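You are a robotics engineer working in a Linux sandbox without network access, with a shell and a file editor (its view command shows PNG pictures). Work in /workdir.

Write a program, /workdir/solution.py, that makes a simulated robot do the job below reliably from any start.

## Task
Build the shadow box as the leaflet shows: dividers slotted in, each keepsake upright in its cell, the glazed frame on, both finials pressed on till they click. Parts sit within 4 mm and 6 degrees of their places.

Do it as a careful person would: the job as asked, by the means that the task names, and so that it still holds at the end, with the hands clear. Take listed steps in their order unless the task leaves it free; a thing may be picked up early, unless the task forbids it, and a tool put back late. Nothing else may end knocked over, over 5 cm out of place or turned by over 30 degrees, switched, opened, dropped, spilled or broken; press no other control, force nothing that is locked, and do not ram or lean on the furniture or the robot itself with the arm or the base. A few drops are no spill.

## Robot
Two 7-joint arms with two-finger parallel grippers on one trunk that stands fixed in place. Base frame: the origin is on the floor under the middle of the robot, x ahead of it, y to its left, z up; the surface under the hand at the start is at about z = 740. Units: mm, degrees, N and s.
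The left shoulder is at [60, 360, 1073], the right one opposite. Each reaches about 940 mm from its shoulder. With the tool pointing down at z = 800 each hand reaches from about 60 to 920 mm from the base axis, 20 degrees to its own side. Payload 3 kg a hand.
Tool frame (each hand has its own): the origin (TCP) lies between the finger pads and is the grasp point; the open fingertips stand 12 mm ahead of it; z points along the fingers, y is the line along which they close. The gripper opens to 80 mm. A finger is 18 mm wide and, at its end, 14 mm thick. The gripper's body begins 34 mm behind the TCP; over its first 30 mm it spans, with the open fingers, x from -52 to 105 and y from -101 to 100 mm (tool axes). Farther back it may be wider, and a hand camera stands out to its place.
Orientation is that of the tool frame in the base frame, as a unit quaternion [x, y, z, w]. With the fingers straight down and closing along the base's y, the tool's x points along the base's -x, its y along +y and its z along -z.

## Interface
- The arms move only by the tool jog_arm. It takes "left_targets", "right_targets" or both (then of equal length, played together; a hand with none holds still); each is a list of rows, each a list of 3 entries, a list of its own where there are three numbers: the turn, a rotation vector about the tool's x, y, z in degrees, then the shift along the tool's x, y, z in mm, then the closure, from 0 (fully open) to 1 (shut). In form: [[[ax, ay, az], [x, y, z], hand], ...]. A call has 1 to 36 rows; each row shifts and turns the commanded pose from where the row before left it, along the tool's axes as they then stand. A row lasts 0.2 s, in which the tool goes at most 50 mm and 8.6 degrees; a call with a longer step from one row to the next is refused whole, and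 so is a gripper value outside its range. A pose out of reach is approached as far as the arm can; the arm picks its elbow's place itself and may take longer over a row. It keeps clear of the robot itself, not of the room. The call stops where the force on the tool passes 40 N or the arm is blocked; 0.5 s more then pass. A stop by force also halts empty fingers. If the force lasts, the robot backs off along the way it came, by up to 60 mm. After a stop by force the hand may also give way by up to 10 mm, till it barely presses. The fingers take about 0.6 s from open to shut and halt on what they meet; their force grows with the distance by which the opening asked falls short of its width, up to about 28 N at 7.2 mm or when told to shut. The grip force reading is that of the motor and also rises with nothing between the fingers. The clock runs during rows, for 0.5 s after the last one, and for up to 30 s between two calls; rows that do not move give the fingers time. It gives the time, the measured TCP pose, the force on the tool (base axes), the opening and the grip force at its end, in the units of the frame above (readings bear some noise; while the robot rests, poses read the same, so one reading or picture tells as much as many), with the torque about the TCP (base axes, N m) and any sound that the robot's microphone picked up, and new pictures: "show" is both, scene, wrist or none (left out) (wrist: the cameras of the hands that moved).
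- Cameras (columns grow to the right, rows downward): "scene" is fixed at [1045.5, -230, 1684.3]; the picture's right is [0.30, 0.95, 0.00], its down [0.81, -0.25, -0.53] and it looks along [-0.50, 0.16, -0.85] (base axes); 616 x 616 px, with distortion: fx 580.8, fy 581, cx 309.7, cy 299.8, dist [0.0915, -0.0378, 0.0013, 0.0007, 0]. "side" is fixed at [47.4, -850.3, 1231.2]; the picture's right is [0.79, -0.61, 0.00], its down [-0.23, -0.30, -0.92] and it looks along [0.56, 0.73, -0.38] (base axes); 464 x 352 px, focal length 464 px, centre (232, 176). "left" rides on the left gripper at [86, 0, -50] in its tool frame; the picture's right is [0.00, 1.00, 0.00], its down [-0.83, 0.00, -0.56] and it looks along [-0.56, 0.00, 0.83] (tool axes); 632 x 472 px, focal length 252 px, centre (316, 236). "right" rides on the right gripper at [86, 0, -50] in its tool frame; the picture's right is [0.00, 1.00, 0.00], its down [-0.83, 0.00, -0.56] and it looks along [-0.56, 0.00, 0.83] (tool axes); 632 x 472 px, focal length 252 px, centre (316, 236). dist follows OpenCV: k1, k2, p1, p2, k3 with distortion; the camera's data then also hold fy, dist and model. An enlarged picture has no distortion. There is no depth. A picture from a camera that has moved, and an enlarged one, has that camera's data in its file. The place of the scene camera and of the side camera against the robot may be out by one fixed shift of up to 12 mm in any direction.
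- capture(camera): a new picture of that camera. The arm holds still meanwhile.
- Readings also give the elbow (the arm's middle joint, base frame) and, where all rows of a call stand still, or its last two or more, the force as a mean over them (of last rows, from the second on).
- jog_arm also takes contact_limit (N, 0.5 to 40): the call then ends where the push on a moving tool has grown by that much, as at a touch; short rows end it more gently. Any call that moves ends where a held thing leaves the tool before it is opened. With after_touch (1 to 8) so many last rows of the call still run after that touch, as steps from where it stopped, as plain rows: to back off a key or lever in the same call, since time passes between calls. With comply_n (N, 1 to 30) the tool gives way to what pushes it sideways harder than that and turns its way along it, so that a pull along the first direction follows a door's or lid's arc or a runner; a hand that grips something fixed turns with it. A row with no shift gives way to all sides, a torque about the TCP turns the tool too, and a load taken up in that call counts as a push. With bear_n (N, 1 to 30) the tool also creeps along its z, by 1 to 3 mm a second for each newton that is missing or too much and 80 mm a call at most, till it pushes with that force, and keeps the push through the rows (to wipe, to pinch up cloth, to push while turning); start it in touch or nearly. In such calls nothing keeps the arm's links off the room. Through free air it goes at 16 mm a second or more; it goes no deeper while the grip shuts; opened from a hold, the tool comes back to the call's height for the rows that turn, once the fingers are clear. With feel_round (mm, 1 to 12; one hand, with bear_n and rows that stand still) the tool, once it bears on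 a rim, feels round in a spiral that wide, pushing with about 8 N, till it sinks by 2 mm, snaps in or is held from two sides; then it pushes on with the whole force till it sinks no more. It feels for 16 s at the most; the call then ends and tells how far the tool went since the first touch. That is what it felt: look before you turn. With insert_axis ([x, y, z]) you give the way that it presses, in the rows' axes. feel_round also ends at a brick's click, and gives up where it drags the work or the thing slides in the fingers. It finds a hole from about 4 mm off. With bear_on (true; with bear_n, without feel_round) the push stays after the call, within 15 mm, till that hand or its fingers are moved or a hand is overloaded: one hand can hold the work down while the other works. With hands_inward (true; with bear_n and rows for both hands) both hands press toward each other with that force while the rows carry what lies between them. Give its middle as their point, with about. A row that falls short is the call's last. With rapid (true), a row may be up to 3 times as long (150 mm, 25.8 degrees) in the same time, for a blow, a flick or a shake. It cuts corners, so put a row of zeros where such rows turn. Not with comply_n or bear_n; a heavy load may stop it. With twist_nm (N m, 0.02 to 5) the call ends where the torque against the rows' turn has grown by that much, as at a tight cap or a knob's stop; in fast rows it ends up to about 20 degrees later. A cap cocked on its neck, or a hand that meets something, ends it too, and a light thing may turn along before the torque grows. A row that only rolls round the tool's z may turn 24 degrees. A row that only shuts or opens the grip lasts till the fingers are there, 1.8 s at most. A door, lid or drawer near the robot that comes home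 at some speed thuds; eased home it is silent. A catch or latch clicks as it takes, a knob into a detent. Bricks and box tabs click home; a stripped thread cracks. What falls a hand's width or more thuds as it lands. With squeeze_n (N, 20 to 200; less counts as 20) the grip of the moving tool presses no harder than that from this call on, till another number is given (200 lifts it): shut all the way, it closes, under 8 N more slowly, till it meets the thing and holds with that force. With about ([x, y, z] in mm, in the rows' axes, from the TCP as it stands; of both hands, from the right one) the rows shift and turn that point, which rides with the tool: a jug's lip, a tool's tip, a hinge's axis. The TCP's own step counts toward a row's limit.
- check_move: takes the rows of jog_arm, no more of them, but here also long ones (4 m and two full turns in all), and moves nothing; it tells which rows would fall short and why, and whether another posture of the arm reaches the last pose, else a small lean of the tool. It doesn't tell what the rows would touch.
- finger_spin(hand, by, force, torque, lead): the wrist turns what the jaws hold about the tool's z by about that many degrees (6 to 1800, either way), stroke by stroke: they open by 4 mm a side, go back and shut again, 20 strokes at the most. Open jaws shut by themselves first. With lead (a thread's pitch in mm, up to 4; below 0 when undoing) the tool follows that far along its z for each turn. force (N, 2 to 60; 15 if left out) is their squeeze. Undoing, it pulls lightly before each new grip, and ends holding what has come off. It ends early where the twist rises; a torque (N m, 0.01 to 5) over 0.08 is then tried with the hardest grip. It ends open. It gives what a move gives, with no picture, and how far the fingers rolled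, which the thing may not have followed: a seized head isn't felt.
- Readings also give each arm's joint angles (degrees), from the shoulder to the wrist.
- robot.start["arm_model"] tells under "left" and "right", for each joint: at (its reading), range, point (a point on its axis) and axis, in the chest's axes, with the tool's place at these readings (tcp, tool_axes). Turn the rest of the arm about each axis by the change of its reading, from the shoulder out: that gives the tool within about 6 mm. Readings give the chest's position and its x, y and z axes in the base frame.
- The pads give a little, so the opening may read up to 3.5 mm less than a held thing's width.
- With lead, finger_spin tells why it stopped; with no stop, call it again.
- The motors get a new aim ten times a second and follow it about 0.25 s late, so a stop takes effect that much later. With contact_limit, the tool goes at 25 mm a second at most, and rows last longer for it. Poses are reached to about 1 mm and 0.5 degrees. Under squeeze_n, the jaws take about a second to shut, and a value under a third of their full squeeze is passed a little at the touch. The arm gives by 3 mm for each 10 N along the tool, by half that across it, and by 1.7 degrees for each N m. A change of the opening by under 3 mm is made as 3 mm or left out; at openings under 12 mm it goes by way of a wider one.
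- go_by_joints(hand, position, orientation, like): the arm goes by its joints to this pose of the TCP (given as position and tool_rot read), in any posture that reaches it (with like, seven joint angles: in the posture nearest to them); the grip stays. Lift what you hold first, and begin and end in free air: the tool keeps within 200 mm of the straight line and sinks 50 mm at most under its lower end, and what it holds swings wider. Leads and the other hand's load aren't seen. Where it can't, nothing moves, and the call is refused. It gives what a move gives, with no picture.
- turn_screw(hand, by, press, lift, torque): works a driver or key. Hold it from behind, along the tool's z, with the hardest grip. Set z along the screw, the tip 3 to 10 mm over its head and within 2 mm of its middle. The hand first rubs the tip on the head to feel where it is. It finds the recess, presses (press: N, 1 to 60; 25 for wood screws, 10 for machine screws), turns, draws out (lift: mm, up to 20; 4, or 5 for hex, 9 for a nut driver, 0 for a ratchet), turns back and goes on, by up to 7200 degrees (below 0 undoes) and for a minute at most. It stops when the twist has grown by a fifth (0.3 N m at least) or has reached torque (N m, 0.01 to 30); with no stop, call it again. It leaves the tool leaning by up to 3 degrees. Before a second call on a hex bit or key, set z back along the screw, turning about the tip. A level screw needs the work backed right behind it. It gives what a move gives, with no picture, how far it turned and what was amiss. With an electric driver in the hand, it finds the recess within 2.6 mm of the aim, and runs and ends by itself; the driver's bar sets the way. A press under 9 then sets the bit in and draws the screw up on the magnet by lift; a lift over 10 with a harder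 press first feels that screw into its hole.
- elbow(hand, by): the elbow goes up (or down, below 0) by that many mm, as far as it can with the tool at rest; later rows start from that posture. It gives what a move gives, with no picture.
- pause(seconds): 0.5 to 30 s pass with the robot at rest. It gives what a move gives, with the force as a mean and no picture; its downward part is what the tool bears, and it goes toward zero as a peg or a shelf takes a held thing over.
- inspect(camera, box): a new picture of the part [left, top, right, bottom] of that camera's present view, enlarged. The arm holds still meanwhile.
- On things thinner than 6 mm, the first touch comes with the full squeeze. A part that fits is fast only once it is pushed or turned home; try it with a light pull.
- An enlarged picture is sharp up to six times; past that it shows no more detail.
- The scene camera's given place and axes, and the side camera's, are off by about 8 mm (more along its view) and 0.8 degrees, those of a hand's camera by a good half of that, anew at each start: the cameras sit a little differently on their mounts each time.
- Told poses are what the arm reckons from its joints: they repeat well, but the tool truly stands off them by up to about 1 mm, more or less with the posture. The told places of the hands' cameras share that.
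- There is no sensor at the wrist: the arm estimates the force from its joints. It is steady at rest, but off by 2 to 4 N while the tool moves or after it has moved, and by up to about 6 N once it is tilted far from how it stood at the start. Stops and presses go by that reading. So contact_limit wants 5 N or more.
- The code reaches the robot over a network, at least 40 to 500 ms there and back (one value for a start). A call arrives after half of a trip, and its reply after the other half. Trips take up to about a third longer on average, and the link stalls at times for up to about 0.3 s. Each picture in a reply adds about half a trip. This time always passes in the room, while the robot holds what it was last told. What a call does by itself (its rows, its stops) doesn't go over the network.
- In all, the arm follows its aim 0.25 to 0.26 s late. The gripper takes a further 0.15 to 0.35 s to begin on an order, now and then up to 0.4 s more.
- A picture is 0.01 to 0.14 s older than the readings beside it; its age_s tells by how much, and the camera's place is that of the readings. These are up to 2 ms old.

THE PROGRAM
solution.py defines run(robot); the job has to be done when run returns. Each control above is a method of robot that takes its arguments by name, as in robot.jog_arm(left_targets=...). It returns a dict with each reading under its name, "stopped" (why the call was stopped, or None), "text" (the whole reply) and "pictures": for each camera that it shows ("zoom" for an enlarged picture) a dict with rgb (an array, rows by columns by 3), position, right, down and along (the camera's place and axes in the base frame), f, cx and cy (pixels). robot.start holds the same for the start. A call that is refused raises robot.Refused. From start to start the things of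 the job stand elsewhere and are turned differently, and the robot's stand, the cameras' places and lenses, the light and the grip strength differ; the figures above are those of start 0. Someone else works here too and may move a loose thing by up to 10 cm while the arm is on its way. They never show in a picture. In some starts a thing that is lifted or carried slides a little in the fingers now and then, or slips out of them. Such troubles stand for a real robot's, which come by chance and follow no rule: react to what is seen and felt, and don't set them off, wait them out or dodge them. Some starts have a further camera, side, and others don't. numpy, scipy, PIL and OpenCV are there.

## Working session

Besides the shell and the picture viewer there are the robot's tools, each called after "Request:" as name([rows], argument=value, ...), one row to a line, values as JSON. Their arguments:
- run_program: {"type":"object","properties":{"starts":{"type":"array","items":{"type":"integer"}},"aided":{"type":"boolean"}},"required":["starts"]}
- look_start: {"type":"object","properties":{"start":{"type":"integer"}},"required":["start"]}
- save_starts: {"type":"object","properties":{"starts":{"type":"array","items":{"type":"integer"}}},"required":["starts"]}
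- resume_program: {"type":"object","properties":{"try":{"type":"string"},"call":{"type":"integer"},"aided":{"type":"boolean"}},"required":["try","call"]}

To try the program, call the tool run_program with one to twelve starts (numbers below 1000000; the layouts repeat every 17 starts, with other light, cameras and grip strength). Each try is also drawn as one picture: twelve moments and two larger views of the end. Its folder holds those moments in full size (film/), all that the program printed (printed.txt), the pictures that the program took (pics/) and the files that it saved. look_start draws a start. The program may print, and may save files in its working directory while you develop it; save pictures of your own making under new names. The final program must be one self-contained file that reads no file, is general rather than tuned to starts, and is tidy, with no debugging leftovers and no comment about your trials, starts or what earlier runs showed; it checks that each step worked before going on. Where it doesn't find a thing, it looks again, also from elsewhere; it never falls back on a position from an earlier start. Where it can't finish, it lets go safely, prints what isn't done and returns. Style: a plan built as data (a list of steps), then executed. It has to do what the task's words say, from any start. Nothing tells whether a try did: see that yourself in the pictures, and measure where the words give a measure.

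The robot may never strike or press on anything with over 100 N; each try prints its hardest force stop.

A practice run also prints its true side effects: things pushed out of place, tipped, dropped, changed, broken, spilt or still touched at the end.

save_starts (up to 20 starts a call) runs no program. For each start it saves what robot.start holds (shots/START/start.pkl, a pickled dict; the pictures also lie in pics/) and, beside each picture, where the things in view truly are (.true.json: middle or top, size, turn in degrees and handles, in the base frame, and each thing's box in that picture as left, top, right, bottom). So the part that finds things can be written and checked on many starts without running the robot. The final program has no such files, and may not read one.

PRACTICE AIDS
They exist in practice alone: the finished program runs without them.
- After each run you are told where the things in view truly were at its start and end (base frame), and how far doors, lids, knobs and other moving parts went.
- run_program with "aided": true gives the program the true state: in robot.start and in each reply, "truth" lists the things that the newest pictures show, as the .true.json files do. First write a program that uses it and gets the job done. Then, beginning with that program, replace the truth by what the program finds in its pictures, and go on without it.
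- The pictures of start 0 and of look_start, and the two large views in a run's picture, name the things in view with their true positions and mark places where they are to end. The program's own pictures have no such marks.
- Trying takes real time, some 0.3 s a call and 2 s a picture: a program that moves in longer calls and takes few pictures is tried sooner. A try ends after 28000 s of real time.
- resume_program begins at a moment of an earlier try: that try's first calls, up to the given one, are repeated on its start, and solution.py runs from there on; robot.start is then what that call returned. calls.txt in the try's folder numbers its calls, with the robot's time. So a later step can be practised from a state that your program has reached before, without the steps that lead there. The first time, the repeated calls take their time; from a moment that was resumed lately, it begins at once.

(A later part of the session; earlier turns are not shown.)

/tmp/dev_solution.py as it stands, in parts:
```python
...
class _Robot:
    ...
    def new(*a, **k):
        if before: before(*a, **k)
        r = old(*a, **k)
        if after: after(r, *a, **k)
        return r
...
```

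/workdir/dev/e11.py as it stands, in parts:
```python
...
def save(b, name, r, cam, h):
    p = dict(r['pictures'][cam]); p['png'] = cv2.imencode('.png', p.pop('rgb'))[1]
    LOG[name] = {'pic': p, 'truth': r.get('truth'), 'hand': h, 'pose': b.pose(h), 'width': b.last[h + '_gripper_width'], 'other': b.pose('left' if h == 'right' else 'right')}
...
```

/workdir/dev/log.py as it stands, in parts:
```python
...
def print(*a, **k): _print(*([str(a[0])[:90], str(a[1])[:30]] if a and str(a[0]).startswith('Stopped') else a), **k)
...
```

Request:
run_program(starts=[219,220,221,222,223,224,225,226,227,228,229,230])

```text
start 219: the program ran to its end; ended at 1562 s after 854 calls; force stops 0; side effects: none; picture: runs/063_start219/film.png
truly, at the start (base frame, mm): shadow box case middle [750.0, -50.0, 774.0], turned -90.0 degrees; long teal divider middle [744.0, 220.0, 766.0], turned -90.0 degrees; short yellow divider middle [812.0, 220.0, 766.0], turned -90.0 degrees; long teal divider middle [778.0, 220.0, 766.0], turned -90.0 degrees; short yellow divider middle [846.0, 220.0, 766.0], turned -90.0 degrees; red cotton reel middle [595.0, 133.0, 760.0], turned -78.0 degrees; white watch face middle [594.0, 308.0, 753.0], turned -47.0 degrees; tiny green ink bottle middle [522.0, 113.0, 756.0], turned 82.0 degrees; orange toadstool middle [580.0, 248.0, 761.0], turned -15.0 degrees; pink cast rose middle [605.0, 80.0, 757.0], turned -5.0 degrees; blue thimble middle [630.0, 249.0, 759.0], turned -50.0 degrees; gold cog middle [565.0, 4.0, 754.0], turned 45.0 degrees; purple china knob middle [522.0, -300.0, 755.0], turned -83.0 degrees; small brown nest middle [677.0, 302.0, 760.0], turned -86.0 degrees; glazed gold frame middle [741.0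, -386.0, 754.0], turned -102.0 degrees; black finial middle [751.0, -186.0, 756.0], turned -179.0 degrees
truly, at the end (base frame, mm): shadow box case middle [749.0, -44.0, 774.0], turned -87.0 degrees; long teal divider middle [769.0, -43.0, 767.0], turned -87.0 degrees; short yellow divider middle [742.0, -78.0, 767.0], turned 3.0 degrees; long teal divider middle [710.0, -46.0, 767.0], turned -87.0 degrees; short yellow divider middle [738.0, -11.0, 767.0], turned 3.0 degrees; red cotton reel middle [795.0, 25.0, 766.0], turned -75.0 degrees; white watch face middle [798.0, -43.0, 759.0], turned -48.0 degrees; tiny green ink bottle middle [799.0, -105.0, 766.0], turned 84.0 degrees; orange toadstool middle [735.0, 22.0, 767.0], turned -47.0 degrees; pink cast rose middle [739.0, -45.0, 763.0], turned -38.0 degrees; blue thimble middle [743.0, -110.0, 765.0], turned -65.0 degrees; gold cog middle [678.0, 18.0, 760.0], turned 49.0 degrees; purple china knob middle [681.0, -48.0, 765.0], turned -114.0 degrees; small brown nest middle [685.0, -113.0, 766.0], turned -82.0 degrees; glazed gold frame middle [739.0, -45.0, 788.0], turned -87.0 degrees; black finial middle [745.0, -148.0, 803.0], turned 112.0 degrees

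start 220: the program ran to its end; ended at 1505 s after 923 calls; force stops 0; side effects: none; picture: runs/063_start220/film.png
truly, at the start (base frame, mm): shadow box case middle [750.0, 50.0, 774.0], turned -90.0 degrees; long teal divider middle [744.0, 320.0, 766.0], turned -90.0 degrees; short yellow divider middle [812.0, 320.0, 766.0], turned -90.0 degrees; long teal divider middle [778.0, 320.0, 766.0], turned -90.0 degrees; short yellow divider middle [846.0, 320.0, 766.0], turned -90.0 degrees; red cotton reel middle [543.0, 72.0, 760.0], turned 98.0 degrees; white watch face middle [600.0, 76.0, 753.0], turned -29.0 degrees; tiny green ink bottle middle [524.0, 158.0, 756.0], turned 84.0 degrees; orange toadstool middle [649.0, 528.0, 753.0], turned 1.0 degrees; pink cast rose middle [589.0, -260.0, 757.0], turned -127.0 degrees; blue thimble middle [693.0, 483.0, 751.0], turned -147.0 degrees; gold cog middle [530.0, 285.0, 752.0], turned 103.0 degrees; purple china knob middle [619.0, 275.0, 759.0], turned -149.0 degrees; small brown nest middle [633.0, 355.0, 760.0], turned 93.0 degrees; glazed gold frame middle [760.0, -225.0, 754.0], turned -90.0 degrees; black finial middle [587.0, -23.0, 756.0], turned -44.0 degrees
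truly, at the end (base frame, mm): shadow box case middle [751.0, 52.0, 774.0], turned -90.0 degrees; long teal divider middle [771.0, 52.0, 767.0], turned -90.0 degrees; short yellow divider middle [742.0, 19.0, 767.0], turned 0.0 degrees; long teal divider middle [713.0, 52.0, 767.0], turned -90.0 degrees; short yellow divider middle [741.0, 86.0, 767.0], turned 0.0 degrees; red cotton reel middle [799.0, 118.0, 766.0], turned 98.0 degrees; white watch face middle [800.0, 53.0, 759.0], turned -30.0 degrees; tiny green ink bottle middle [801.0, -14.0, 766.0], turned 102.0 degrees; orange toadstool middle [742.0, 118.0, 767.0], turned 51.0 degrees; pink cast rose middle [742.0, 51.0, 763.0], turned -92.0 degrees; blue thimble middle [743.0, -14.0, 765.0], turned -92.0 degrees; gold cog middle [685.0, 119.0, 760.0], turned 106.0 degrees; purple china knob middle [684.0, 52.0, 765.0], turned -113.0 degrees; small brown nest middle [684.0, -14.0, 766.0], turned 93.0 degrees; glazed gold frame middle [743.0, 53.0, 788.0], turned -90.0 degrees; black finial middle [742.0, -51.0, 803.0], turned -43.0 degrees

start 221: the program ran to its end; ended at 1839 s after 903 calls; force stops 0; side effects: none; picture: runs/063_start221/film.png
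truly, at the start (base frame, mm): shadow box case middle [650.0, -50.0, 774.0], turned -90.0 degrees; long teal divider middle [644.0, 220.0, 766.0], turned -90.0 degrees; short yellow divider middle [712.0, 220.0, 766.0], turned -90.0 degrees; long teal divider middle [678.0, 220.0, 766.0], turned -90.0 degrees; short yellow divider middle [746.0, 220.0, 766.0], turned -90.0 degrees; red cotton reel middle [448.0, 124.0, 760.0], turned -81.0 degrees; white watch face middle [521.0, 180.0, 753.0], turned -175.0 degrees; tiny green ink bottle middle [471.0, 337.0, 760.0], turned -143.0 degrees; orange toadstool middle [552.0, 320.0, 761.0], turned 178.0 degrees; pink cast rose middle [492.0, -105.0, 757.0], turned 73.0 degrees; blue thimble middle [466.0, 247.0, 759.0], turned 77.0 degrees; gold cog middle [421.0, -127.0, 751.0], turned 123.0 degrees; purple china knob middle [441.0, -229.0, 759.0], turned 149.0 degrees; small brown nest middle [426.0, 45.0, 757.0], turned -133.0 degrees; glazed gold frame middle [601.0, -415.0, 754.0], turned 90.0 degrees; black finial middle [565.0, -189.0, 756.0], turned 158.0 degrees
truly, at the end (base frame, mm): shadow box case middle [645.0, -50.0, 774.0], turned -91.0 degrees; long teal divider middle [607.0, -49.0, 767.0], turned -91.0 degrees; short yellow divider middle [636.0, -83.0, 767.0], turned -1.0 degrees; long teal divider middle [665.0, -50.0, 767.0], turned -91.0 degrees; short yellow divider middle [637.0, -16.0, 767.0], turned -1.0 degrees; red cotton reel middle [695.0, 16.0, 766.0], turned -81.0 degrees; white watch face middle [693.0, -51.0, 759.0], turned -176.0 degrees; tiny green ink bottle middle [693.0, -117.0, 766.0], turned -142.0 degrees; orange toadstool middle [638.0, 17.0, 767.0], turned -148.0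 degrees; pink cast rose middle [638.0, -49.0, 763.0], turned 107.0 degrees; blue thimble middle [634.0, -116.0, 765.0], turned 111.0 degrees; gold cog middle [580.0, 18.0, 760.0], turned 121.0 degrees; purple china knob middle [578.0, -48.0, 765.0], turned -177.0 degrees; small brown nest middle [577.0, -114.0, 766.0], turned -138.0 degrees; glazed gold frame middle [636.0, -48.0, 788.0], turned 89.0 degrees; black finial middle [634.0, -152.0, 803.0], turned 82.0 degrees

start 222: the program ran to its end; ended at 1266 s after 783 calls; force stops 0; side effects: none; picture: runs/063_start222/film.png
truly, at the start (base frame, mm): shadow box case middle [599.0, 0.0, 774.0], turned -90.0 degrees; long teal divider middle [594.0, 270.0, 766.0], turned -90.0 degrees; short yellow divider middle [662.0, 270.0, 766.0], turned -90.0 degrees; long teal divider middle [628.0, 270.0, 766.0], turned -90.0 degrees; short yellow divider middle [696.0, 270.0, 766.0], turned -90.0 degrees; red cotton reel middle [440.0, -70.0, 760.0], turned -90.0 degrees; white watch face middle [478.0, 160.0, 753.0], turned -177.0 degrees; tiny green ink bottle middle [465.0, 394.0, 760.0], turned -85.0 degrees; orange toadstool middle [467.0, 349.0, 761.0], turned -180.0 degrees; pink cast rose middle [450.0, -300.0, 757.0], turned -153.0 degrees; blue thimble middle [389.0, 28.0, 759.0], turned -169.0 degrees; gold cog middle [378.0, -136.0, 752.0], turned -122.0 degrees; purple china knob middle [404.0, -210.0, 759.0], turned -6.0 degrees; small brown nest middle [402.0, 116.0, 760.0], turned 145.0 degrees; glazed gold frame middle [610.0, -275.0, 754.0], turned -90.0 degrees; black finial middle [453.0, 17.0, 756.0], turned -131.0 degrees
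truly, at the end (base frame, mm): shadow box case middle [596.0, -3.0, 774.0], turned -91.0 degrees; long teal divider middle [616.0, -3.0, 767.0], turned -91.0 degrees; short yellow divider middle [587.0, -36.0, 767.0], turned -1.0 degrees; long teal divider middle [558.0, -2.0, 767.0], turned -91.0 degrees; short yellow divider middle [588.0, 31.0, 767.0], turned -1.0 degrees; red cotton reel middle [645.0, 62.0, 766.0], turned -89.0 degrees; white watch face middle [645.0, -4.0, 759.0], turned -177.0 degrees; tiny green ink bottle middle [642.0, -69.0, 766.0], turned -33.0 degrees; orange toadstool middle [587.0, 64.0, 767.0], turned -144.0 degrees; pink cast rose middle [585.0, -5.0, 763.0], turned -117.0 degrees; blue thimble middle [585.0, -69.0, 765.0], turned -132.0 degrees; gold cog middle [529.0, 64.0, 760.0], turned -124.0 degrees; purple china knob middle [527.0, -2.0, 765.0], turned 29.0 degrees; small brown nest middle [527.0, -69.0, 766.0], turned 144.0 degrees; glazed gold frame middle [585.0, -2.0, 788.0], turned -91.0 degrees; black finial middle [585.0, -106.0, 803.0], turned -131.0 degrees

start 223: the program ran to its end; ended at 1336 s after 844 calls; force stops 1, the hardest at 40 N; side effects: none; picture: runs/063_start223/film.png
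truly, at the start (base frame, mm): shadow box case middle [599.0, 0.0, 774.0], turned -90.0 degrees; long teal divider middle [594.0, 270.0, 766.0], turned -90.0 degrees; short yellow divider middle [662.0, 270.0, 766.0], turned -90.0 degrees; long teal divider middle [628.0, 270.0, 766.0], turned -90.0 degrees; short yellow divider middle [696.0, 270.0, 766.0], turned -90.0 degrees; red cotton reel middle [404.0, -351.0, 760.0], turned -147.0 degrees; white watch face middle [506.0, 202.0, 753.0], turned 19.0 degrees; tiny green ink bottle middle [416.0, -81.0, 760.0], turned 164.0 degrees; orange toadstool middle [456.0, 298.0, 761.0], turned -46.0 degrees; pink cast rose middle [375.0, 9.0, 753.0], turned 77.0 degrees; blue thimble middle [372.0, 206.0, 751.0], turned -144.0 degrees; gold cog middle [440.0, 70.0, 754.0], turned -90.0 degrees; purple china knob middle [468.0, -182.0, 759.0], turned -120.0 degrees; small brown nest middle [373.0, 139.0, 756.0], turned -34.0 degrees; glazed gold frame middle [610.0, -275.0, 754.0], turned -90.0 degrees; black finial middle [437.0, -275.0, 756.0], turned 143.0 degrees
truly, at the end (base frame, mm): shadow box case middle [600.0, 3.0, 774.0], turned -88.0 degrees; long teal divider middle [562.0, 2.0, 767.0], turned -88.0 degrees; short yellow divider middle [591.0, -31.0, 767.0], turned 2.0 degrees; long teal divider middle [620.0, 4.0, 767.0], turned -88.0 degrees; short yellow divider middle [590.0, 36.0, 767.0], turned 2.0 degrees; red cotton reel middle [645.0, 71.0, 766.0], turned -145.0 degrees; white watch face middle [649.0, 5.0, 759.0], turned 19.0 degrees; tiny green ink bottle middle [650.0, -62.0, 766.0], turned 167.0 degrees; orange toadstool middle [589.0, 69.0, 767.0], turned -79.0 degrees; pink cast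 rose middle [590.0, 1.0, 763.0], turned 42.0 degrees; blue thimble middle [592.0, -63.0, 765.0], turned -177.0 degrees; gold cog middle [530.0, 66.0, 760.0], turned -88.0 degrees; purple china knob middle [532.0, 1.0, 765.0], turned -153.0 degrees; small brown nest middle [536.0, -66.0, 766.0], turned -30.0 degrees; glazed gold frame middle [591.0, 2.0, 788.0], turned -88.0 degrees; black finial middle [587.0, 106.0, 803.0], turned 146.0 degrees

start 224: the program ran to its end; ended at 1221 s after 784 calls; force stops 0; side effects: none; picture: runs/063_start224/film.png
truly, at the start (base frame, mm): shadow box case middle [639.0, -80.0, 774.0], turned 179.0 degrees; long teal divider middle [644.0, 220.0, 766.0], turned -90.0 degrees; short yellow divider middle [712.0, 220.0, 766.0], turned -90.0 degrees; long teal divider middle [678.0, 220.0, 766.0], turned -90.0 degrees; short yellow divider middle [746.0, 220.0, 766.0], turned -90.0 degrees; red cotton reel middle [438.0, -140.0, 760.0], turned -33.0 degrees; white watch face middle [504.0, 171.0, 753.0], turned 36.0 degrees; tiny green ink bottle middle [567.0, 186.0, 760.0], turned 102.0 degrees; orange toadstool middle [493.0, 250.0, 761.0], turned 81.0 degrees; pink cast rose middle [490.0, -190.0, 757.0], turned -90.0 degrees; blue thimble middle [516.0, 348.0, 759.0], turned 118.0 degrees; gold cog middle [508.0, -270.0, 754.0], turned 134.0 degrees; purple china knob middle [477.0, 9.0, 759.0], turned -134.0 degrees; small brown nest middle [442.0, 187.0, 760.0], turned -21.0 degrees; glazed gold frame middle [674.0, -404.0, 754.0], turned 174.0 degrees; black finial middle [452.0, -73.0, 756.0], turned 163.0 degrees
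truly, at the end (base frame, mm): shadow box case middle [637.0, -81.0, 774.0], turned 178.0 degrees; long teal divider middle [636.0, -100.0, 767.0], turned -2.0 degrees; short yellow divider middle [604.0, -70.0, 767.0], turned -92.0 degrees; long teal divider middle [638.0, -42.0, 767.0], turned -2.0 degrees; short yellow divider middle [670.0, -72.0, 767.0], turned -92.0 degrees; red cotton reel middle [701.0, -131.0, 766.0], turned 18.0 degrees; white watch face middle [636.0, -130.0, 759.0], turned -20.0 degrees; tiny green ink bottle middle [568.0, -127.0, 766.0], turned 103.0 degrees; orange toadstool middle [703.0, -74.0, 767.0], turned 25.0 degrees; pink cast rose middle [638.0, -70.0, 763.0], turned -38.0 degrees; blue thimble middle [571.0, -69.0, 765.0], turned 61.0 degrees; gold cog middle [706.0, -14.0, 760.0], turned -175.0 degrees; purple china knob middle [639.0, -14.0, 765.0], turned 170.0 degrees; small brown nest middle [573.0, -10.0, 766.0], turned -23.0 degrees; glazed gold frame middle [637.0, -71.0, 788.0], turned 178.0 degrees; black finial middle [534.0, -68.0, 803.0], turned 163.0 degrees

start 225: the program ran to its end; ended at 1392 s after 844 calls; force stops 0; side effects: none; picture: runs/063_start225/film.png
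truly, at the start (base frame, mm): shadow box case middle [500.0, -50.0, 774.0], turned -90.0 degrees; long teal divider middle [494.0, 220.0, 766.0], turned -90.0 degrees; short yellow divider middle [562.0, 220.0, 766.0], turned -90.0 degrees; long teal divider middle [528.0, 220.0, 766.0], turned -90.0 degrees; short yellow divider middle [596.0, 220.0, 766.0], turned -90.0 degrees; red cotton reel middle [314.0, 121.0, 760.0], turned 121.0 degrees; white watch face middle [385.0, 247.0, 753.0], turned -166.0 degrees; tiny green ink bottle middle [319.0, 229.0, 760.0], turned 132.0 degrees; orange toadstool middle [368.0, 383.0, 757.0], turned 82.0 degrees; pink cast rose middle [264.0, -344.0, 749.0], turned 91.0 degrees; blue thimble middle [343.0, -57.0, 759.0], turned 101.0 degrees; gold cog middle [422.0, 149.0, 754.0], turned -81.0 degrees; purple china knob middle [322.0, -110.0, 759.0], turned -85.0 degrees; small brown nest middle [321.0, 311.0, 760.0], turned -105.0 degrees; glazed gold frame middle [510.0, -325.0, 754.0], turned -90.0 degrees; black finial middle [327.0, -193.0, 756.0], turned -31.0 degrees
truly, at the end (base frame, mm): shadow box case middle [499.0, -51.0, 774.0], turned -90.0 degrees; long teal divider middle [461.0, -51.0, 767.0], turned -90.0 degrees; short yellow divider middle [489.0, -85.0, 767.0], turned 0.0 degrees; long teal divider middle [518.0, -52.0, 767.0], turned -90.0 degrees; short yellow divider middle [489.0, -18.0, 767.0], turned 0.0 degrees; red cotton reel middle [547.0, 14.0, 766.0], turned 121.0 degrees; white watch face middle [548.0, -52.0, 759.0], turned -166.0 degrees; tiny green ink bottle middle [546.0, -118.0, 766.0], turned 130.0 degrees; orange toadstool middle [490.0, 13.0, 767.0], turned 98.0 degrees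; pink cast rose middle [490.0, -52.0, 763.0], turned 55.0 degrees; blue thimble middle [489.0, -119.0, 765.0], turned 136.0 degrees; gold cog middle [432.0, 16.0, 760.0], turned -81.0 degrees; purple china knob middle [432.0, -50.0, 765.0], turned -49.0 degrees; small brown nest middle [430.0, -117.0, 766.0], turned -103.0 degrees; glazed gold frame middle [490.0, -51.0, 788.0], turned -91.0 degrees; black finial middle [489.0, -154.0, 803.0], turned -31.0 degrees

start 226: the program ran to its end; ended at 1365 s after 807 calls; force stops 1, the hardest at 55 N; side effects: none; picture: runs/063_start226/film.png
truly, at the start (base frame, mm): shadow box case middle [500.0, -50.0, 774.0], turned -90.0 degrees; long teal divider middle [494.0, 220.0, 766.0], turned -90.0 degrees; short yellow divider middle [562.0, 220.0, 766.0], turned -90.0 degrees; long teal divider middle [528.0, 220.0, 766.0], turned -90.0 degrees; short yellow divider middle [596.0, 220.0, 766.0], turned -90.0 degrees; red cotton reel middle [355.0, 113.0, 760.0], turned 80.0 degrees; white watch face middle [318.0, -64.0, 753.0], turned 73.0 degrees; tiny green ink bottle middle [288.0, 88.0, 760.0], turned -112.0 degrees; orange toadstool middle [454.0, 322.0, 761.0], turned 59.0 degrees; pink cast rose middle [278.0, -152.0, 754.0], turned 103.0 degrees; blue thimble middle [366.0, 316.0, 759.0], turned 175.0 degrees; gold cog middle [305.0, -309.0, 754.0], turned 174.0 degrees; purple china knob middle [315.0, 255.0, 759.0], turned 65.0 degrees; small brown nest middle [300.0, 175.0, 760.0], turned -56.0 degrees; glazed gold frame middle [510.0, -325.0, 754.0], turned -90.0 degrees; black finial middle [277.0, 30.0, 748.0], turned -25.0 degrees
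truly, at the end (base frame, mm): shadow box case middle [499.0, -50.0, 774.0], turned -90.0 degrees; long teal divider middle [461.0, -50.0, 767.0], turned -90.0 degrees; short yellow divider middle [489.0, -83.0, 767.0], turned 0.0 degrees; long teal divider middle [519.0, -50.0, 767.0], turned -90.0 degrees; short yellow divider middle [490.0, -16.0, 767.0], turned 0.0 degrees; red cotton reel middle [547.0, 17.0, 766.0], turned 80.0 degrees; white watch face middle [547.0, -49.0, 759.0], turned 74.0 degrees; tiny green ink bottle middle [548.0, -116.0, 766.0], turned -109.0 degrees; orange toadstool middle [489.0, 16.0, 767.0], turned 24.0 degrees; pink cast rose middle [490.0, -51.0, 763.0], turned 71.0 degrees; blue thimble middle [490.0, -116.0, 765.0], turned 139.0 degrees; gold cog middle [431.0, 16.0, 760.0], turned 15.0 degrees; purple china knob middle [430.0, -50.0, 765.0], turned 30.0 degrees; small brown nest middle [433.0, -117.0, 766.0], turned -55.0 degrees; glazed gold frame middle [490.0, -49.0, 788.0], turned -90.0 degrees; black finial middle [489.0, 53.0, 803.0], turned -26.0 degrees

start 227: the program ran to its end; ended at 1706 s after 896 calls; force stops 0; side effects: none; picture: runs/063_start227/film.png
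truly, at the start (base frame, mm): shadow box case middle [500.0, -50.0, 774.0], turned -90.0 degrees; long teal divider middle [494.0, 220.0, 766.0], turned -90.0 degrees; short yellow divider middle [562.0, 220.0, 766.0], turned -90.0 degrees; long teal divider middle [528.0, 220.0, 766.0], turned -90.0 degrees; short yellow divider middle [596.0, 220.0, 766.0], turned -90.0 degrees; red cotton reel middle [315.0, -377.0, 760.0], turned 155.0 degrees; white watch face middle [455.0, 380.0, 750.0], turned -46.0 degrees; tiny green ink bottle middle [254.0, 222.0, 752.0], turned -26.0 degrees; orange toadstool middle [348.0, 338.0, 761.0], turned 159.0 degrees; pink cast rose middle [277.0, -116.0, 753.0], turned 162.0 degrees; blue thimble middle [577.0, 89.0, 759.0], turned 42.0 degrees; gold cog middle [318.0, -38.0, 754.0], turned 88.0 degrees; purple china knob middle [310.0, 124.0, 759.0], turned -148.0 degrees; small brown nest middle [367.0, 222.0, 760.0], turned -79.0 degrees; glazed gold frame middle [510.0, -325.0, 754.0], turned -90.0 degrees; black finial middle [368.0, -141.0, 756.0], turned -93.0 degrees
truly, at the end (base frame, mm): shadow box case middle [498.0, -48.0, 774.0], turned -91.0 degrees; long teal divider middle [459.0, -47.0, 767.0], turned -91.0 degrees; short yellow divider middle [488.0, -82.0, 767.0], turned -1.0 degrees; long teal divider middle [517.0, -49.0, 767.0], turned -91.0 degrees; short yellow divider middle [488.0, -14.0, 767.0], turned -1.0 degrees; red cotton reel middle [548.0, 17.0, 766.0], turned 154.0 degrees; white watch face middle [547.0, -49.0, 759.0], turned 42.0 degrees; tiny green ink bottle middle [544.0, -115.0, 766.0], turned -166.0 degrees; orange toadstool middle [490.0, 17.0, 767.0], turned 122.0 degrees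; pink cast rose middle [489.0, -48.0, 763.0], turned -162.0 degrees; blue thimble middle [486.0, -114.0, 765.0], turned 41.0 degrees; gold cog middle [431.0, 20.0, 760.0], turned 87.0 degrees; purple china knob middle [429.0, -46.0, 765.0], turned -113.0 degrees; small brown nest middle [429.0, -113.0, 766.0], turned -80.0 degrees; glazed gold frame middle [488.0, -49.0, 788.0], turned -91.0 degrees; black finial middle [486.0, -151.0, 803.0], turned -84.0 degrees

start 228: the program ran to its end; ended at 1551 s after 861 calls; force stops 1, the hardest at 40 N; side effects: none; picture: runs/063_start228/film.png
truly, at the start (base frame, mm): shadow box case middle [600.0, 0.0, 774.0], turned -90.0 degrees; long teal divider middle [594.0, 270.0, 766.0], turned -90.0 degrees; short yellow divider middle [662.0, 270.0, 766.0], turned -90.0 degrees; long teal divider middle [628.0, 270.0, 766.0], turned -90.0 degrees; short yellow divider middle [696.0, 270.0, 766.0], turned -90.0 degrees; red cotton reel middle [370.0, 57.0, 756.0], turned -87.0 degrees; white watch face middle [380.0, 293.0, 752.0], turned 73.0 degrees; tiny green ink bottle middle [418.0, 224.0, 760.0], turned -128.0 degrees; orange toadstool middle [433.0, 172.0, 761.0], turned 165.0 degrees; pink cast rose middle [386.0, -335.0, 757.0], turned 98.0 degrees; blue thimble middle [581.0, 446.0, 749.0], turned -1.0 degrees; gold cog middle [646.0, -167.0, 754.0], turned 123.0 degrees; purple china knob middle [510.0, -146.0, 759.0], turned -110.0 degrees; small brown nest middle [523.0, 155.0, 760.0], turned -88.0 degrees; glazed gold frame middle [649.0, -356.0, 754.0], turned -158.0 degrees; black finial middle [427.0, -181.0, 756.0], turned -141.0 degrees
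truly, at the end (base frame, mm): shadow box case middle [602.0, 2.0, 774.0], turned -90.0 degrees; long teal divider middle [621.0, 2.0, 767.0], turned -90.0 degrees; short yellow divider middle [592.0, -31.0, 767.0], turned 0.0 degrees; long teal divider middle [563.0, 3.0, 767.0], turned -90.0 degrees; short yellow divider middle [592.0, 36.0, 767.0], turned 0.0 degrees; red cotton reel middle [652.0, 67.0, 766.0], turned -87.0 degrees; white watch face middle [649.0, 1.0, 759.0], turned 109.0 degrees; tiny green ink bottle middle [650.0, -63.0, 766.0], turned -131.0 degrees; orange toadstool middle [592.0, 68.0, 767.0], turned -159.0 degrees; pink cast rose middle [593.0, 4.0, 763.0], turned 135.0 degrees; blue thimble middle [591.0, -65.0, 765.0], turned 149.0 degrees; gold cog middle [535.0, 69.0, 760.0], turned 122.0 degrees; purple china knob middle [534.0, 3.0, 765.0], turned -129.0 degrees; small brown nest middle [534.0, -64.0, 766.0], turned -89.0 degrees; glazed gold frame middle [592.0, 2.0, 788.0], turned -90.0 degrees; black finial middle [593.0, 105.0, 803.0], turned -145.0 degrees

start 229: the program ran to its end; ended at 1775 s after 898 calls; force stops 0; side effects: none; picture: runs/063_start229/film.png
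truly, at the start (base frame, mm): shadow box case middle [650.0, -50.0, 774.0], turned -90.0 degrees; long teal divider middle [644.0, 220.0, 766.0], turned -90.0 degrees; short yellow divider middle [712.0, 220.0, 766.0], turned -90.0 degrees; long teal divider middle [678.0, 220.0, 766.0], turned -90.0 degrees; short yellow divider middle [746.0, 220.0, 766.0], turned -90.0 degrees; red cotton reel middle [426.0, 29.0, 758.0], turned -137.0 degrees; white watch face middle [541.0, 235.0, 753.0], turned 14.0 degrees; tiny green ink bottle middle [466.0, 187.0, 760.0], turned -132.0 degrees; orange toadstool middle [497.0, 108.0, 761.0], turned -108.0 degrees; pink cast rose middle [436.0, -288.0, 757.0], turned -119.0 degrees; blue thimble middle [457.0, 273.0, 759.0], turned -120.0 degrees; gold cog middle [419.0, -114.0, 750.0], turned 152.0 degrees; purple china knob middle [447.0, -52.0, 759.0], turned -89.0 degrees; small brown nest middle [493.0, 326.0, 760.0], turned 117.0 degrees; glazed gold frame middle [638.0, -349.0, 754.0], turned -4.0 degrees; black finial middle [425.0, -336.0, 748.0], turned 60.0 degrees
truly, at the end (base frame, mm): shadow box case middle [650.0, -53.0, 774.0], turned -89.0 degrees; long teal divider middle [612.0, -53.0, 767.0], turned -89.0 degrees; short yellow divider middle [641.0, -87.0, 767.0], turned 1.0 degrees; long teal divider middle [670.0, -52.0, 767.0], turned -89.0 degrees; short yellow divider middle [640.0, -19.0, 767.0], turned 1.0 degrees; red cotton reel middle [698.0, 13.0, 766.0], turned -122.0 degrees; white watch face middle [698.0, -52.0, 759.0], turned 15.0 degrees; tiny green ink bottle middle [699.0, -118.0, 766.0], turned -131.0 degrees; orange toadstool middle [640.0, 13.0, 767.0], turned -143.0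 degrees; pink cast rose middle [639.0, -55.0, 763.0], turned -154.0 degrees; blue thimble middle [641.0, -118.0, 765.0], turned -155.0 degrees; gold cog middle [581.0, 12.0, 760.0], turned 154.0 degrees; purple china knob middle [582.0, -53.0, 765.0], turned -125.0 degrees; small brown nest middle [583.0, -120.0, 766.0], turned 118.0 degrees; glazed gold frame middle [641.0, -54.0, 788.0], turned 91.0 degrees; black finial middle [639.0, 50.0, 803.0], turned 69.0 degrees

start 230: the program ran to its end; ended at 1360 s after 791 calls; force stops 0; side effects: none; picture: runs/063_start230/film.png
truly, at the start (base frame, mm): shadow box case middle [649.0, 0.0, 774.0], turned -90.0 degrees; long teal divider middle [644.0, 270.0, 766.0], turned -90.0 degrees; short yellow divider middle [712.0, 270.0, 766.0], turned -90.0 degrees; long teal divider middle [678.0, 270.0, 766.0], turned -90.0 degrees; short yellow divider middle [746.0, 270.0, 766.0], turned -90.0 degrees; red cotton reel middle [490.0, -70.0, 760.0], turned -90.0 degrees; white watch face middle [501.0, 303.0, 753.0], turned 93.0 degrees; tiny green ink bottle middle [540.0, 395.0, 760.0], turned 80.0 degrees; orange toadstool middle [659.0, 403.0, 761.0], turned 79.0 degrees; pink cast rose middle [420.0, -25.0, 749.0], turned 149.0 degrees; blue thimble middle [422.0, 164.0, 751.0], turned -88.0 degrees; gold cog middle [444.0, 62.0, 754.0], turned 139.0 degrees; purple china knob middle [463.0, -167.0, 759.0], turned 104.0 degrees; small brown nest middle [481.0, 200.0, 760.0], turned 103.0 degrees; glazed gold frame middle [660.0, -275.0, 754.0], turned -90.0 degrees; black finial middle [613.0, -130.0, 756.0], turned 179.0 degrees
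truly, at the end (base frame, mm): shadow box case middle [649.0, 2.0, 774.0], turned -89.0 degrees; long teal divider middle [610.0, 1.0, 767.0], turned -90.0 degrees; short yellow divider middle [639.0, -32.0, 767.0], turned 0.0 degrees; long teal divider middle [668.0, 2.0, 767.0], turned -89.0 degrees; short yellow divider middle [639.0, 35.0, 767.0], turned 0.0 degrees; red cotton reel middle [694.0, 68.0, 766.0], turned -87.0 degrees; white watch face middle [696.0, 3.0, 759.0], turned 94.0 degrees; tiny green ink bottle middle [697.0, -63.0, 766.0], turned 82.0 degrees; orange toadstool middle [638.0, 68.0, 767.0], turned 44.0 degrees; pink cast rose middle [638.0, 1.0, 763.0], turned 114.0 degrees; blue thimble middle [638.0, -65.0, 765.0], turned -123.0 degrees; gold cog middle [583.0, 67.0, 760.0], turned 140.0 degrees; purple china knob middle [579.0, 0.0, 765.0], turned 71.0 degrees; small brown nest middle [581.0, -67.0, 766.0], turned 104.0 degrees; glazed gold frame middle [640.0, 1.0, 788.0], turned -90.0 degrees; black finial middle [640.0, -102.0, 803.0], turned 97.0 degrees
```

```bash
cd /workdir; ls runs | tail -20; ls runs/063_start219; ls runs/063_start219/film; cat runs/063_start219/printed.txt; wc -l solution.py
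```

```text
062_start209
062_start210
062_start211
062_start212
062_start213
062_start214
062_start215
062_start216
063_start219
063_start220
063_start221
063_start222
063_start223
063_start224
063_start225
063_start226
063_start227
063_start228
063_start229
063_start230
calls.txt
film
film.png
pics
printed.txt
solution.py
00_0s.png
01_45s.png
02_102s.png
03_164s.png
04_237s.png
05_384s.png
06_538s.png
07_820s.png
08_959s.png
09_1126s.png
10_1391s.png
11_1562s.png
1981 solution.py
```

```bash
cd /workdir; for s in 219 220 221 222 223 224 225 226 227 228 229 230; do echo $s $(wc -l < runs/063_start$s/calls.txt) $(ls runs/063_start$s/pics | wc -l) $(cmp runs/063_start$s/solution.py solution.py && echo same); done; head -20 runs/063_start219/calls.txt; ls runs/063_start219/pics | tail -10
```

```text
219 854 448 same
220 923 462 same
221 903 484 same
222 783 424 same
223 844 452 same
224 784 420 same
225 844 450 same
226 807 424 same
227 896 444 same
228 861 452 same
229 898 466 same
230 791 420 same
1 1.7 s jog_arm
2 4.3 s jog_arm
3 4.5 s capture
4 7.6 s jog_arm
5 7.9 s capture
6 10.5 s jog_arm
7 12.3 s jog_arm
8 14.8 s jog_arm
9 15.1 s capture
10 18.2 s jog_arm
11 18.4 s capture
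12 24.3 s jog_arm
13 24.5 s inspect
14 27.6 s jog_arm
15 27.9 s inspect
16 30.6 s jog_arm
17 30.8 s inspect
18 34.3 s jog_arm
19 34.5 s inspect
20 38.2 s jog_arm
892_zoom.json
892_zoom.png
894_zoom.json
894_zoom.png
897_zoom.json
897_zoom.png
899_zoom.json
899_zoom.png
901_zoom.json
901_zoom.png
```

View /workdir/runs/063_start219/film.png

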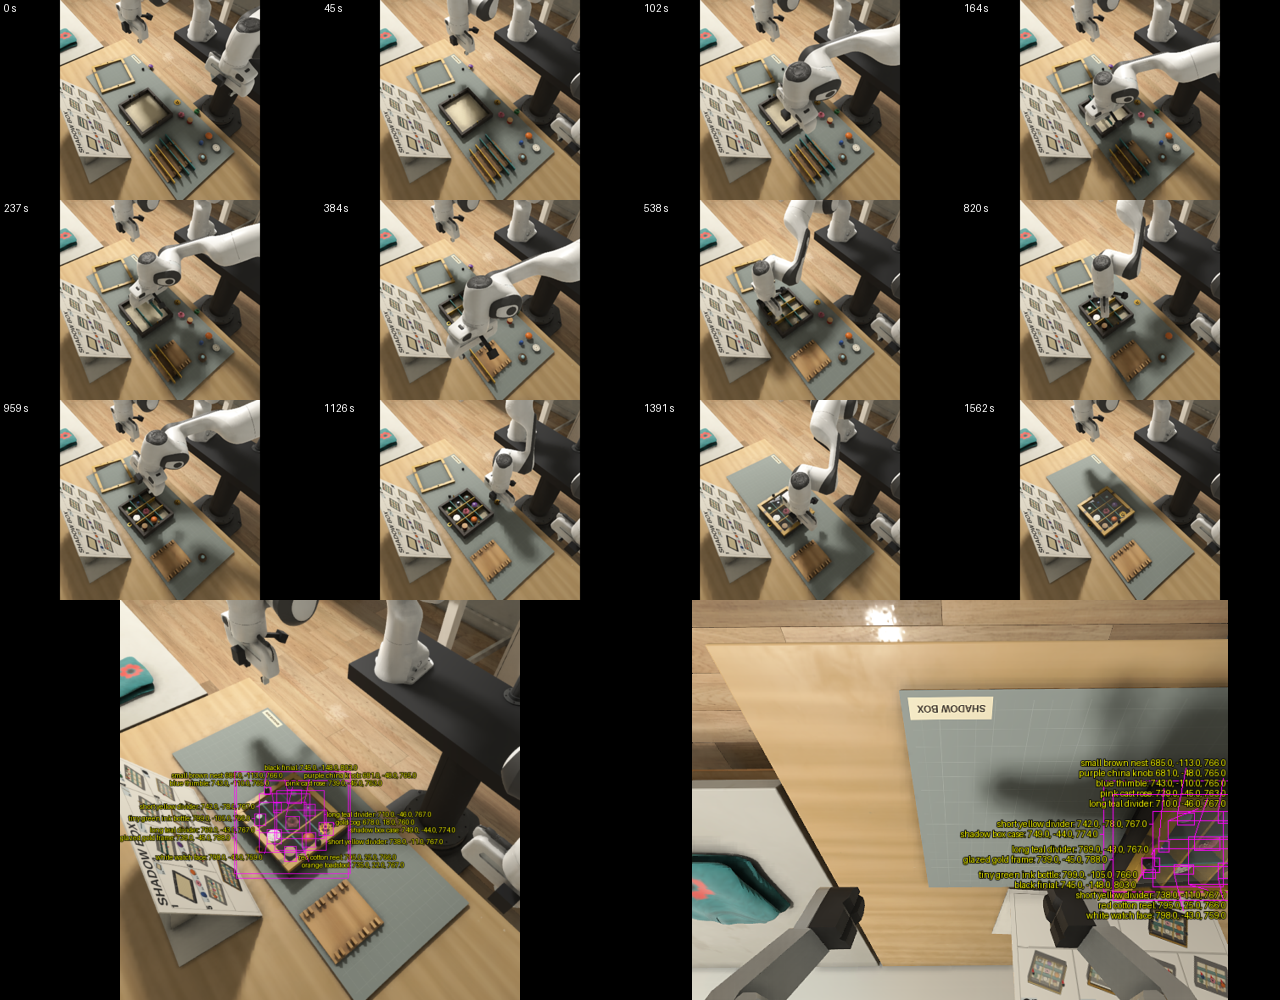

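```bash
cd /workdir; python - <<'E'
from PIL import Image, ImageDraw
import glob
for s in range(219,231):
    f=sorted(glob.glob(f'runs/063_start{s}/film/*.png'))[-1]
    im=Image.open(f); print(s,f,im.size, sorted(glob.glob(f'runs/063_start{s}/pics/*.png'))[-6:])
E
cat src/p9*.py | tail -150
```

```text
219 runs/063_start219/film/11_1562s.png (640, 400) ['runs/063_start219/pics/878_right.png', 'runs/063_start219/pics/892_zoom.png', 'runs/063_start219/pics/894_zoom.png', 'runs/063_start219/pics/897_zoom.png', 'runs/063_start219/pics/899_zoom.png', 'runs/063_start219/pics/901_zoom.png']
220 runs/063_start220/film/11_1505s.png (640, 400) ['runs/063_start220/pics/952_left.png', 'runs/063_start220/pics/964_zoom.png', 'runs/063_start220/pics/966_zoom.png', 'runs/063_start220/pics/970_zoom.png', 'runs/063_start220/pics/972_zoom.png', 'runs/063_start220/pics/974_zoom.png']
221 runs/063_start221/film/11_1839s.png (640, 400) ['runs/063_start221/pics/936_right.png', 'runs/063_start221/pics/944_zoom.png', 'runs/063_start221/pics/946_zoom.png', 'runs/063_start221/pics/949_zoom.png', 'runs/063_start221/pics/951_zoom.png', 'runs/063_start221/pics/953_zoom.png']
222 runs/063_start222/film/11_1266s.png (640, 400) ['runs/063_start222/pics/805_right.png', 'runs/063_start222/pics/817_zoom.png', 'runs/063_start222/pics/819_zoom.png', 'runs/063_start222/pics/822_zoom.png', 'runs/063_start222/pics/824_zoom.png', 'runs/063_start222/pics/826_zoom.png']
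223 runs/063_start223/film/11_1336s.png (640, 400) ['runs/063_start223/pics/868_right.png', 'runs/063_start223/pics/880_zoom.png', 'runs/063_start223/pics/882_zoom.png', 'runs/063_start223/pics/885_zoom.png', 'runs/063_start223/pics/887_zoom.png', 'runs/063_start223/pics/889_zoom.png']
224 runs/063_start224/film/11_1221s.png (640, 400) ['runs/063_start224/pics/811_right.png', 'runs/063_start224/pics/822_zoom.png', 'runs/063_start224/pics/824_zoom.png', 'runs/063_start224/pics/827_zoom.png', 'runs/063_start224/pics/829_zoom.png', 'runs/063_start224/pics/831_zoom.png']
225 runs/063_start225/film/11_1392s.png (640, 400) ['runs/063_start225/pics/870_right.png', 'runs/063_start225/pics/879_zoom.png', 'runs/063_start225/pics/881_zoom.png', 'runs/063_start225/pics/884_zoom.png', 'runs/063_start225/pics/886_zoom.png', 'runs/063_start225/pics/889_zoom.png']
226 runs/063_start226/film/11_1365s.png (640, 400) ['runs/063_start226/pics/834_right.png', 'runs/063_start226/pics/843_zoom.png', 'runs/063_start226/pics/845_zoom.png', 'runs/063_start226/pics/848_zoom.png', 'runs/063_start226/pics/850_zoom.png', 'runs/063_start226/pics/852_zoom.png']
227 runs/063_start227/film/11_1706s.png (640, 400) ['runs/063_start227/pics/921_right.png', 'runs/063_start227/pics/932_zoom.png', 'runs/063_start227/pics/934_zoom.png', 'runs/063_start227/pics/937_zoom.png', 'runs/063_start227/pics/939_zoom.png', 'runs/063_start227/pics/941_zoom.png']
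228 runs/063_start228/film/11_1551s.png (640, 400) ['runs/063_start228/pics/888_right.png', 'runs/063_start228/pics/897_zoom.png', 'runs/063_start228/pics/899_zoom.png', 'runs/063_start228/pics/902_zoom.png', 'runs/063_start228/pics/904_zoom.png', 'runs/063_start228/pics/906_zoom.png']
229 runs/063_start229/film/11_1775s.png (640, 400) ['runs/063_start229/pics/927_right.png', 'runs/063_start229/pics/939_zoom.png', 'runs/063_start229/pics/941_zoom.png', 'runs/063_start229/pics/944_zoom.png', 'runs/063_start229/pics/946_zoom.png', 'runs/063_start229/pics/949_zoom.png']
230 runs/063_start230/film/11_1360s.png (640, 400) ['runs/063_start230/pics/816_right.png', 'runs/063_start230/pics/827_zoom.png', 'runs/063_start230/pics/829_zoom.png', 'runs/063_start230/pics/832_zoom.png', 'runs/063_start230/pics/834_zoom.png', 'runs/063_start230/pics/836_zoom.png']
        """The other hand picks the thing up and holds it out; this one takes it from there."""
        giver, arm = transfer.handed.arm, transfer.arm
        self.pick_up(thing, transfer.handed)
        self.carry(giver, transfer.pick @ transfer.grip.pose.inverse)
        self.align(giver, giver.aim)
        arm.width = transfer.opening
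        try:
            self.cross(arm, transfer.approach)
            self.align(arm, transfer.pick @ Pose(-Z * 35))
            self.seize(thing, transfer)
        except Setback:
            arm.move(transfer.approach)
            self.park(arm)
            raise
        arm.load.origin, giver.load = transfer.put, None
        giver.grip(transfer.handed.grip.width + 15)
        self.go(giver, giver.aim @ Pose(-Z * 90), pace=15)

    def seize(self, thing, transfer):
        """Feel the way to the pick and close the fingers."""
        arm, grip, name = transfer.arm, transfer.grip, thing.kind.name
        if all(self.feel(arm, transfer.pick) > 3.5 for _ in range(2)):
            raise Setback(f'the fingers met something on their way to the {name}')
        arm.grip(0)
        if abs(arm.opening - grip.width) > min(10 if grip.improvised else 3.5, grip.width / 2):
            arm.grip(transfer.opening)
            raise Setback(f'the fingers missed the {name}')
        short = transfer.pick.inverse(arm.measured.p) * (1, 0, 1)
        arm.load = Load(thing, (grip.pose @ Pose(short)).inverse, arm.measured, arm.opening)

    def check_unmoved(self, thing, arm):
        """A last glance; it is left out where a closer look has just proved it wrong."""
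        kind = thing.kind
        if thing.missed_at is not None and np.linalg.norm(thing.middle - thing.missed_at) < 2.5:
            return
        if isinstance(kind, Round):
            shift = self.shift_of(thing, [arm.look(thing.middle + SPHERE * 34)])
        elif thing.pose.tilt > 15:
            return
        else:
            pose, quality = fit_edges(kind, thing.pose, [arm.look()], 5, (2, 2, 0.01, 0.01, 0.01, 1))
            shift = pose.p - thing.pose.p if quality > 0.2 else np.inf
        if np.linalg.norm(shift) > 4:
            thing.missed_at = thing.middle
            raise Setback(f'the {kind.name} has been moved')

    # ------------------------------------------------------------ setting down

    def carry(self, arm, goal):
        """Bring the held thing high over this pose."""
        self.travel(arm, self.aloft(arm, goal @ arm.load.pose.inverse), pace=30, spin=6)
        self.check_hold(arm)

    @staticmethod
    def check_hold(arm):
        if not arm.holds():
            raise Setback(f'the {arm.load.thing.kind.name} slipped')

    def check_case(self, arm):
        landmark = self.scene.landmark
        pose, quality = fit_edges(landmark.kind, landmark.pose, [arm.look()], 5, (2, 2, 1, 0.01, 0.01, 0.7),
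                                  self.scene.guides(landmark))
        if quality < 0.2 or np.linalg.norm(pose.p - landmark.pose.p) > 4:
            raise Setback('the case has been moved')

    def set_down(self, arm, goal, drop):
        """Lower the held thing to this pose and let go."""
        thing = arm.load.thing
        seated = self.lower(arm, goal @ arm.load.pose.inverse, drop)
        self.check_hold(arm)
        if not seated:
            raise Setback(f'the {thing.kind.name} would not go down')
        self.release(arm, arm.opening + Planner.RELEASE)
        thing.pose = thing.pose.shifted(-Z * drop)

    def lower(self, arm, put, drop=0):
        """Lower the loaded hand to this pose, feeling for the way where it is stopped; tells if it got there."""
        kind = arm.load.thing.kind
        slack = 12 if isinstance(kind, Round) and kind is not FINIAL else 5
        arm.move(self.aloft(arm, put))
        self.align(arm, put.shifted(Z * {FRAME: 22, FINIAL: 11}.get(kind, 31 - drop)))
        for height in kind.catches:
            self.sway_past(arm, put.shifted(Z * height), 1.6)
        for sway in (1.6, 2.8):
            if self.feel(arm, put.shifted(-Z)) < slack:
                return True
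            self.sway_past(arm, put.at_height(arm.measured.p[2]), sway)
        return self.feel(arm, put.shifted(-Z)) < slack

    @staticmethod
    def sway_past(arm, pose, sway):
        """Sink slowly past this pose, swaying every way, so that edges find their slots and holes their pegs."""
        strokes = [pose.shifted(turn(Z * 150 * count) @ X * sway + Z * up)
                   for count, up in enumerate(np.linspace(2.5, -2.5, 31))]
        arm.move(pose.shifted(Z * 2.5), *strokes, pose.shifted(-Z * 2.5), pace=sway, contact_limit=12)

    def release(self, arm, opening):
        load, arm.load = arm.load, None
        load.thing.pose, load.thing.astray = arm.measured @ load.pose, False
        arm.grip(opening)
        self.back_off(arm)

    def let_go(self):
        """Put back what a hand still holds, and lift the hands clear."""
        for arm in self.arms:
            if arm.holds():
                arm.move(*self.way(arm, arm.load.origin)[:2], pace=30)
                self.lower(arm, arm.load.origin)
                self.release(arm, arm.opening + 8)
            elif arm.load:
                lost = arm.measured @ arm.load.pose
                arm.load.thing.pose, arm.load = Pose.level(*lost.p[:2], MAT_Z, lost.yaw), None
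            arm.move(self.aloft(arm, arm.aim))

    # ------------------------------------------------------------ with shut fingers

    def touch(self, thing, transfers):
        """Set shut fingers on the thing by one of these transfers; gives the arm."""
        transfer = self.choose(transfers)
        if not transfer:
            raise Setback(f'no hand can get at the {thing.kind.name}')
        arm = transfer.arm
        arm.width = 0
        self.travel(arm, transfer.put.shifted(Z * 6))
        self.align(arm, arm.aim)
        if not arm.move(arm.aim.shifted(-Z * 14), pace=1.5, contact_limit=5):
            raise Setback(f'the {thing.kind.name} was not felt')
        return arm

    def slide(self, thing, goal):
        """Take a keepsake along the floor of its cell by pressing on it."""
        way, planner = (goal - thing.pose.p) * (1, 1, 0), Planner(self.scene, thing)
        arm = self.touch(thing, planner.nudges(self.arms, way)[:15] + planner.presses(self.arms))
        arm.move(arm.aim, arm.aim, arm.aim.shifted(way + unit(way) * GIVE), pace=1, rest=2, bear_n=6)
        thing.pose = Pose(goal)
        self.back_off(arm)


def run(robot):
    builder = Builder(robot)
    try:
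        builder.build()
    except (Setback, robot.Refused) as trouble:
        print(f'Stopped: {trouble}. Not done:', '; '.join(map(str, builder.todo)))
    try:
        builder.let_go()
        for arm in builder.arms:
            builder.park(arm)
    except (Setback, robot.Refused) as trouble:
        print(f'The hands are not parked: {trouble}.')
```

```bash
cd /workdir; python - <<'E'
from PIL import Image, ImageDraw
import glob
W=Image.new('RGB',(4*400,3*400))
for i,s in enumerate(range(219,231)):
    f=sorted(glob.glob(f'runs/063_start{s}/film/*.png'))[-1]
    im=Image.open(f).convert('RGB').crop((220,110,420,310)).resize((400,400),Image.LANCZOS)
    ImageDraw.Draw(im).text((5,5),str(s),fill='red')
    W.paste(im,((i%4)*400,(i//4)*400))
W.save('/tmp/ends.png')
W=Image.new('RGB',(5*300,6*230))
for k,rng in enumerate((range(219,225),range(225,231))):
    W=Image.new('RGB',(5*300,6*230))
    for i,s in enumerate(rng):
        for j,f in enumerate(sorted(glob.glob(f'runs/063_start{s}/pics/*.png'))[-5:]):
            im=Image.open(f).convert('RGB'); im.thumbnail((300,230))
            ImageDraw.Draw(im).text((5,5),f'{s} {f[-12:]}',fill='red')
            W.paste(im,(j*300,i*230))
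    W.save(f'/tmp/last{k}.png')
E
```

```text
(no output)
```

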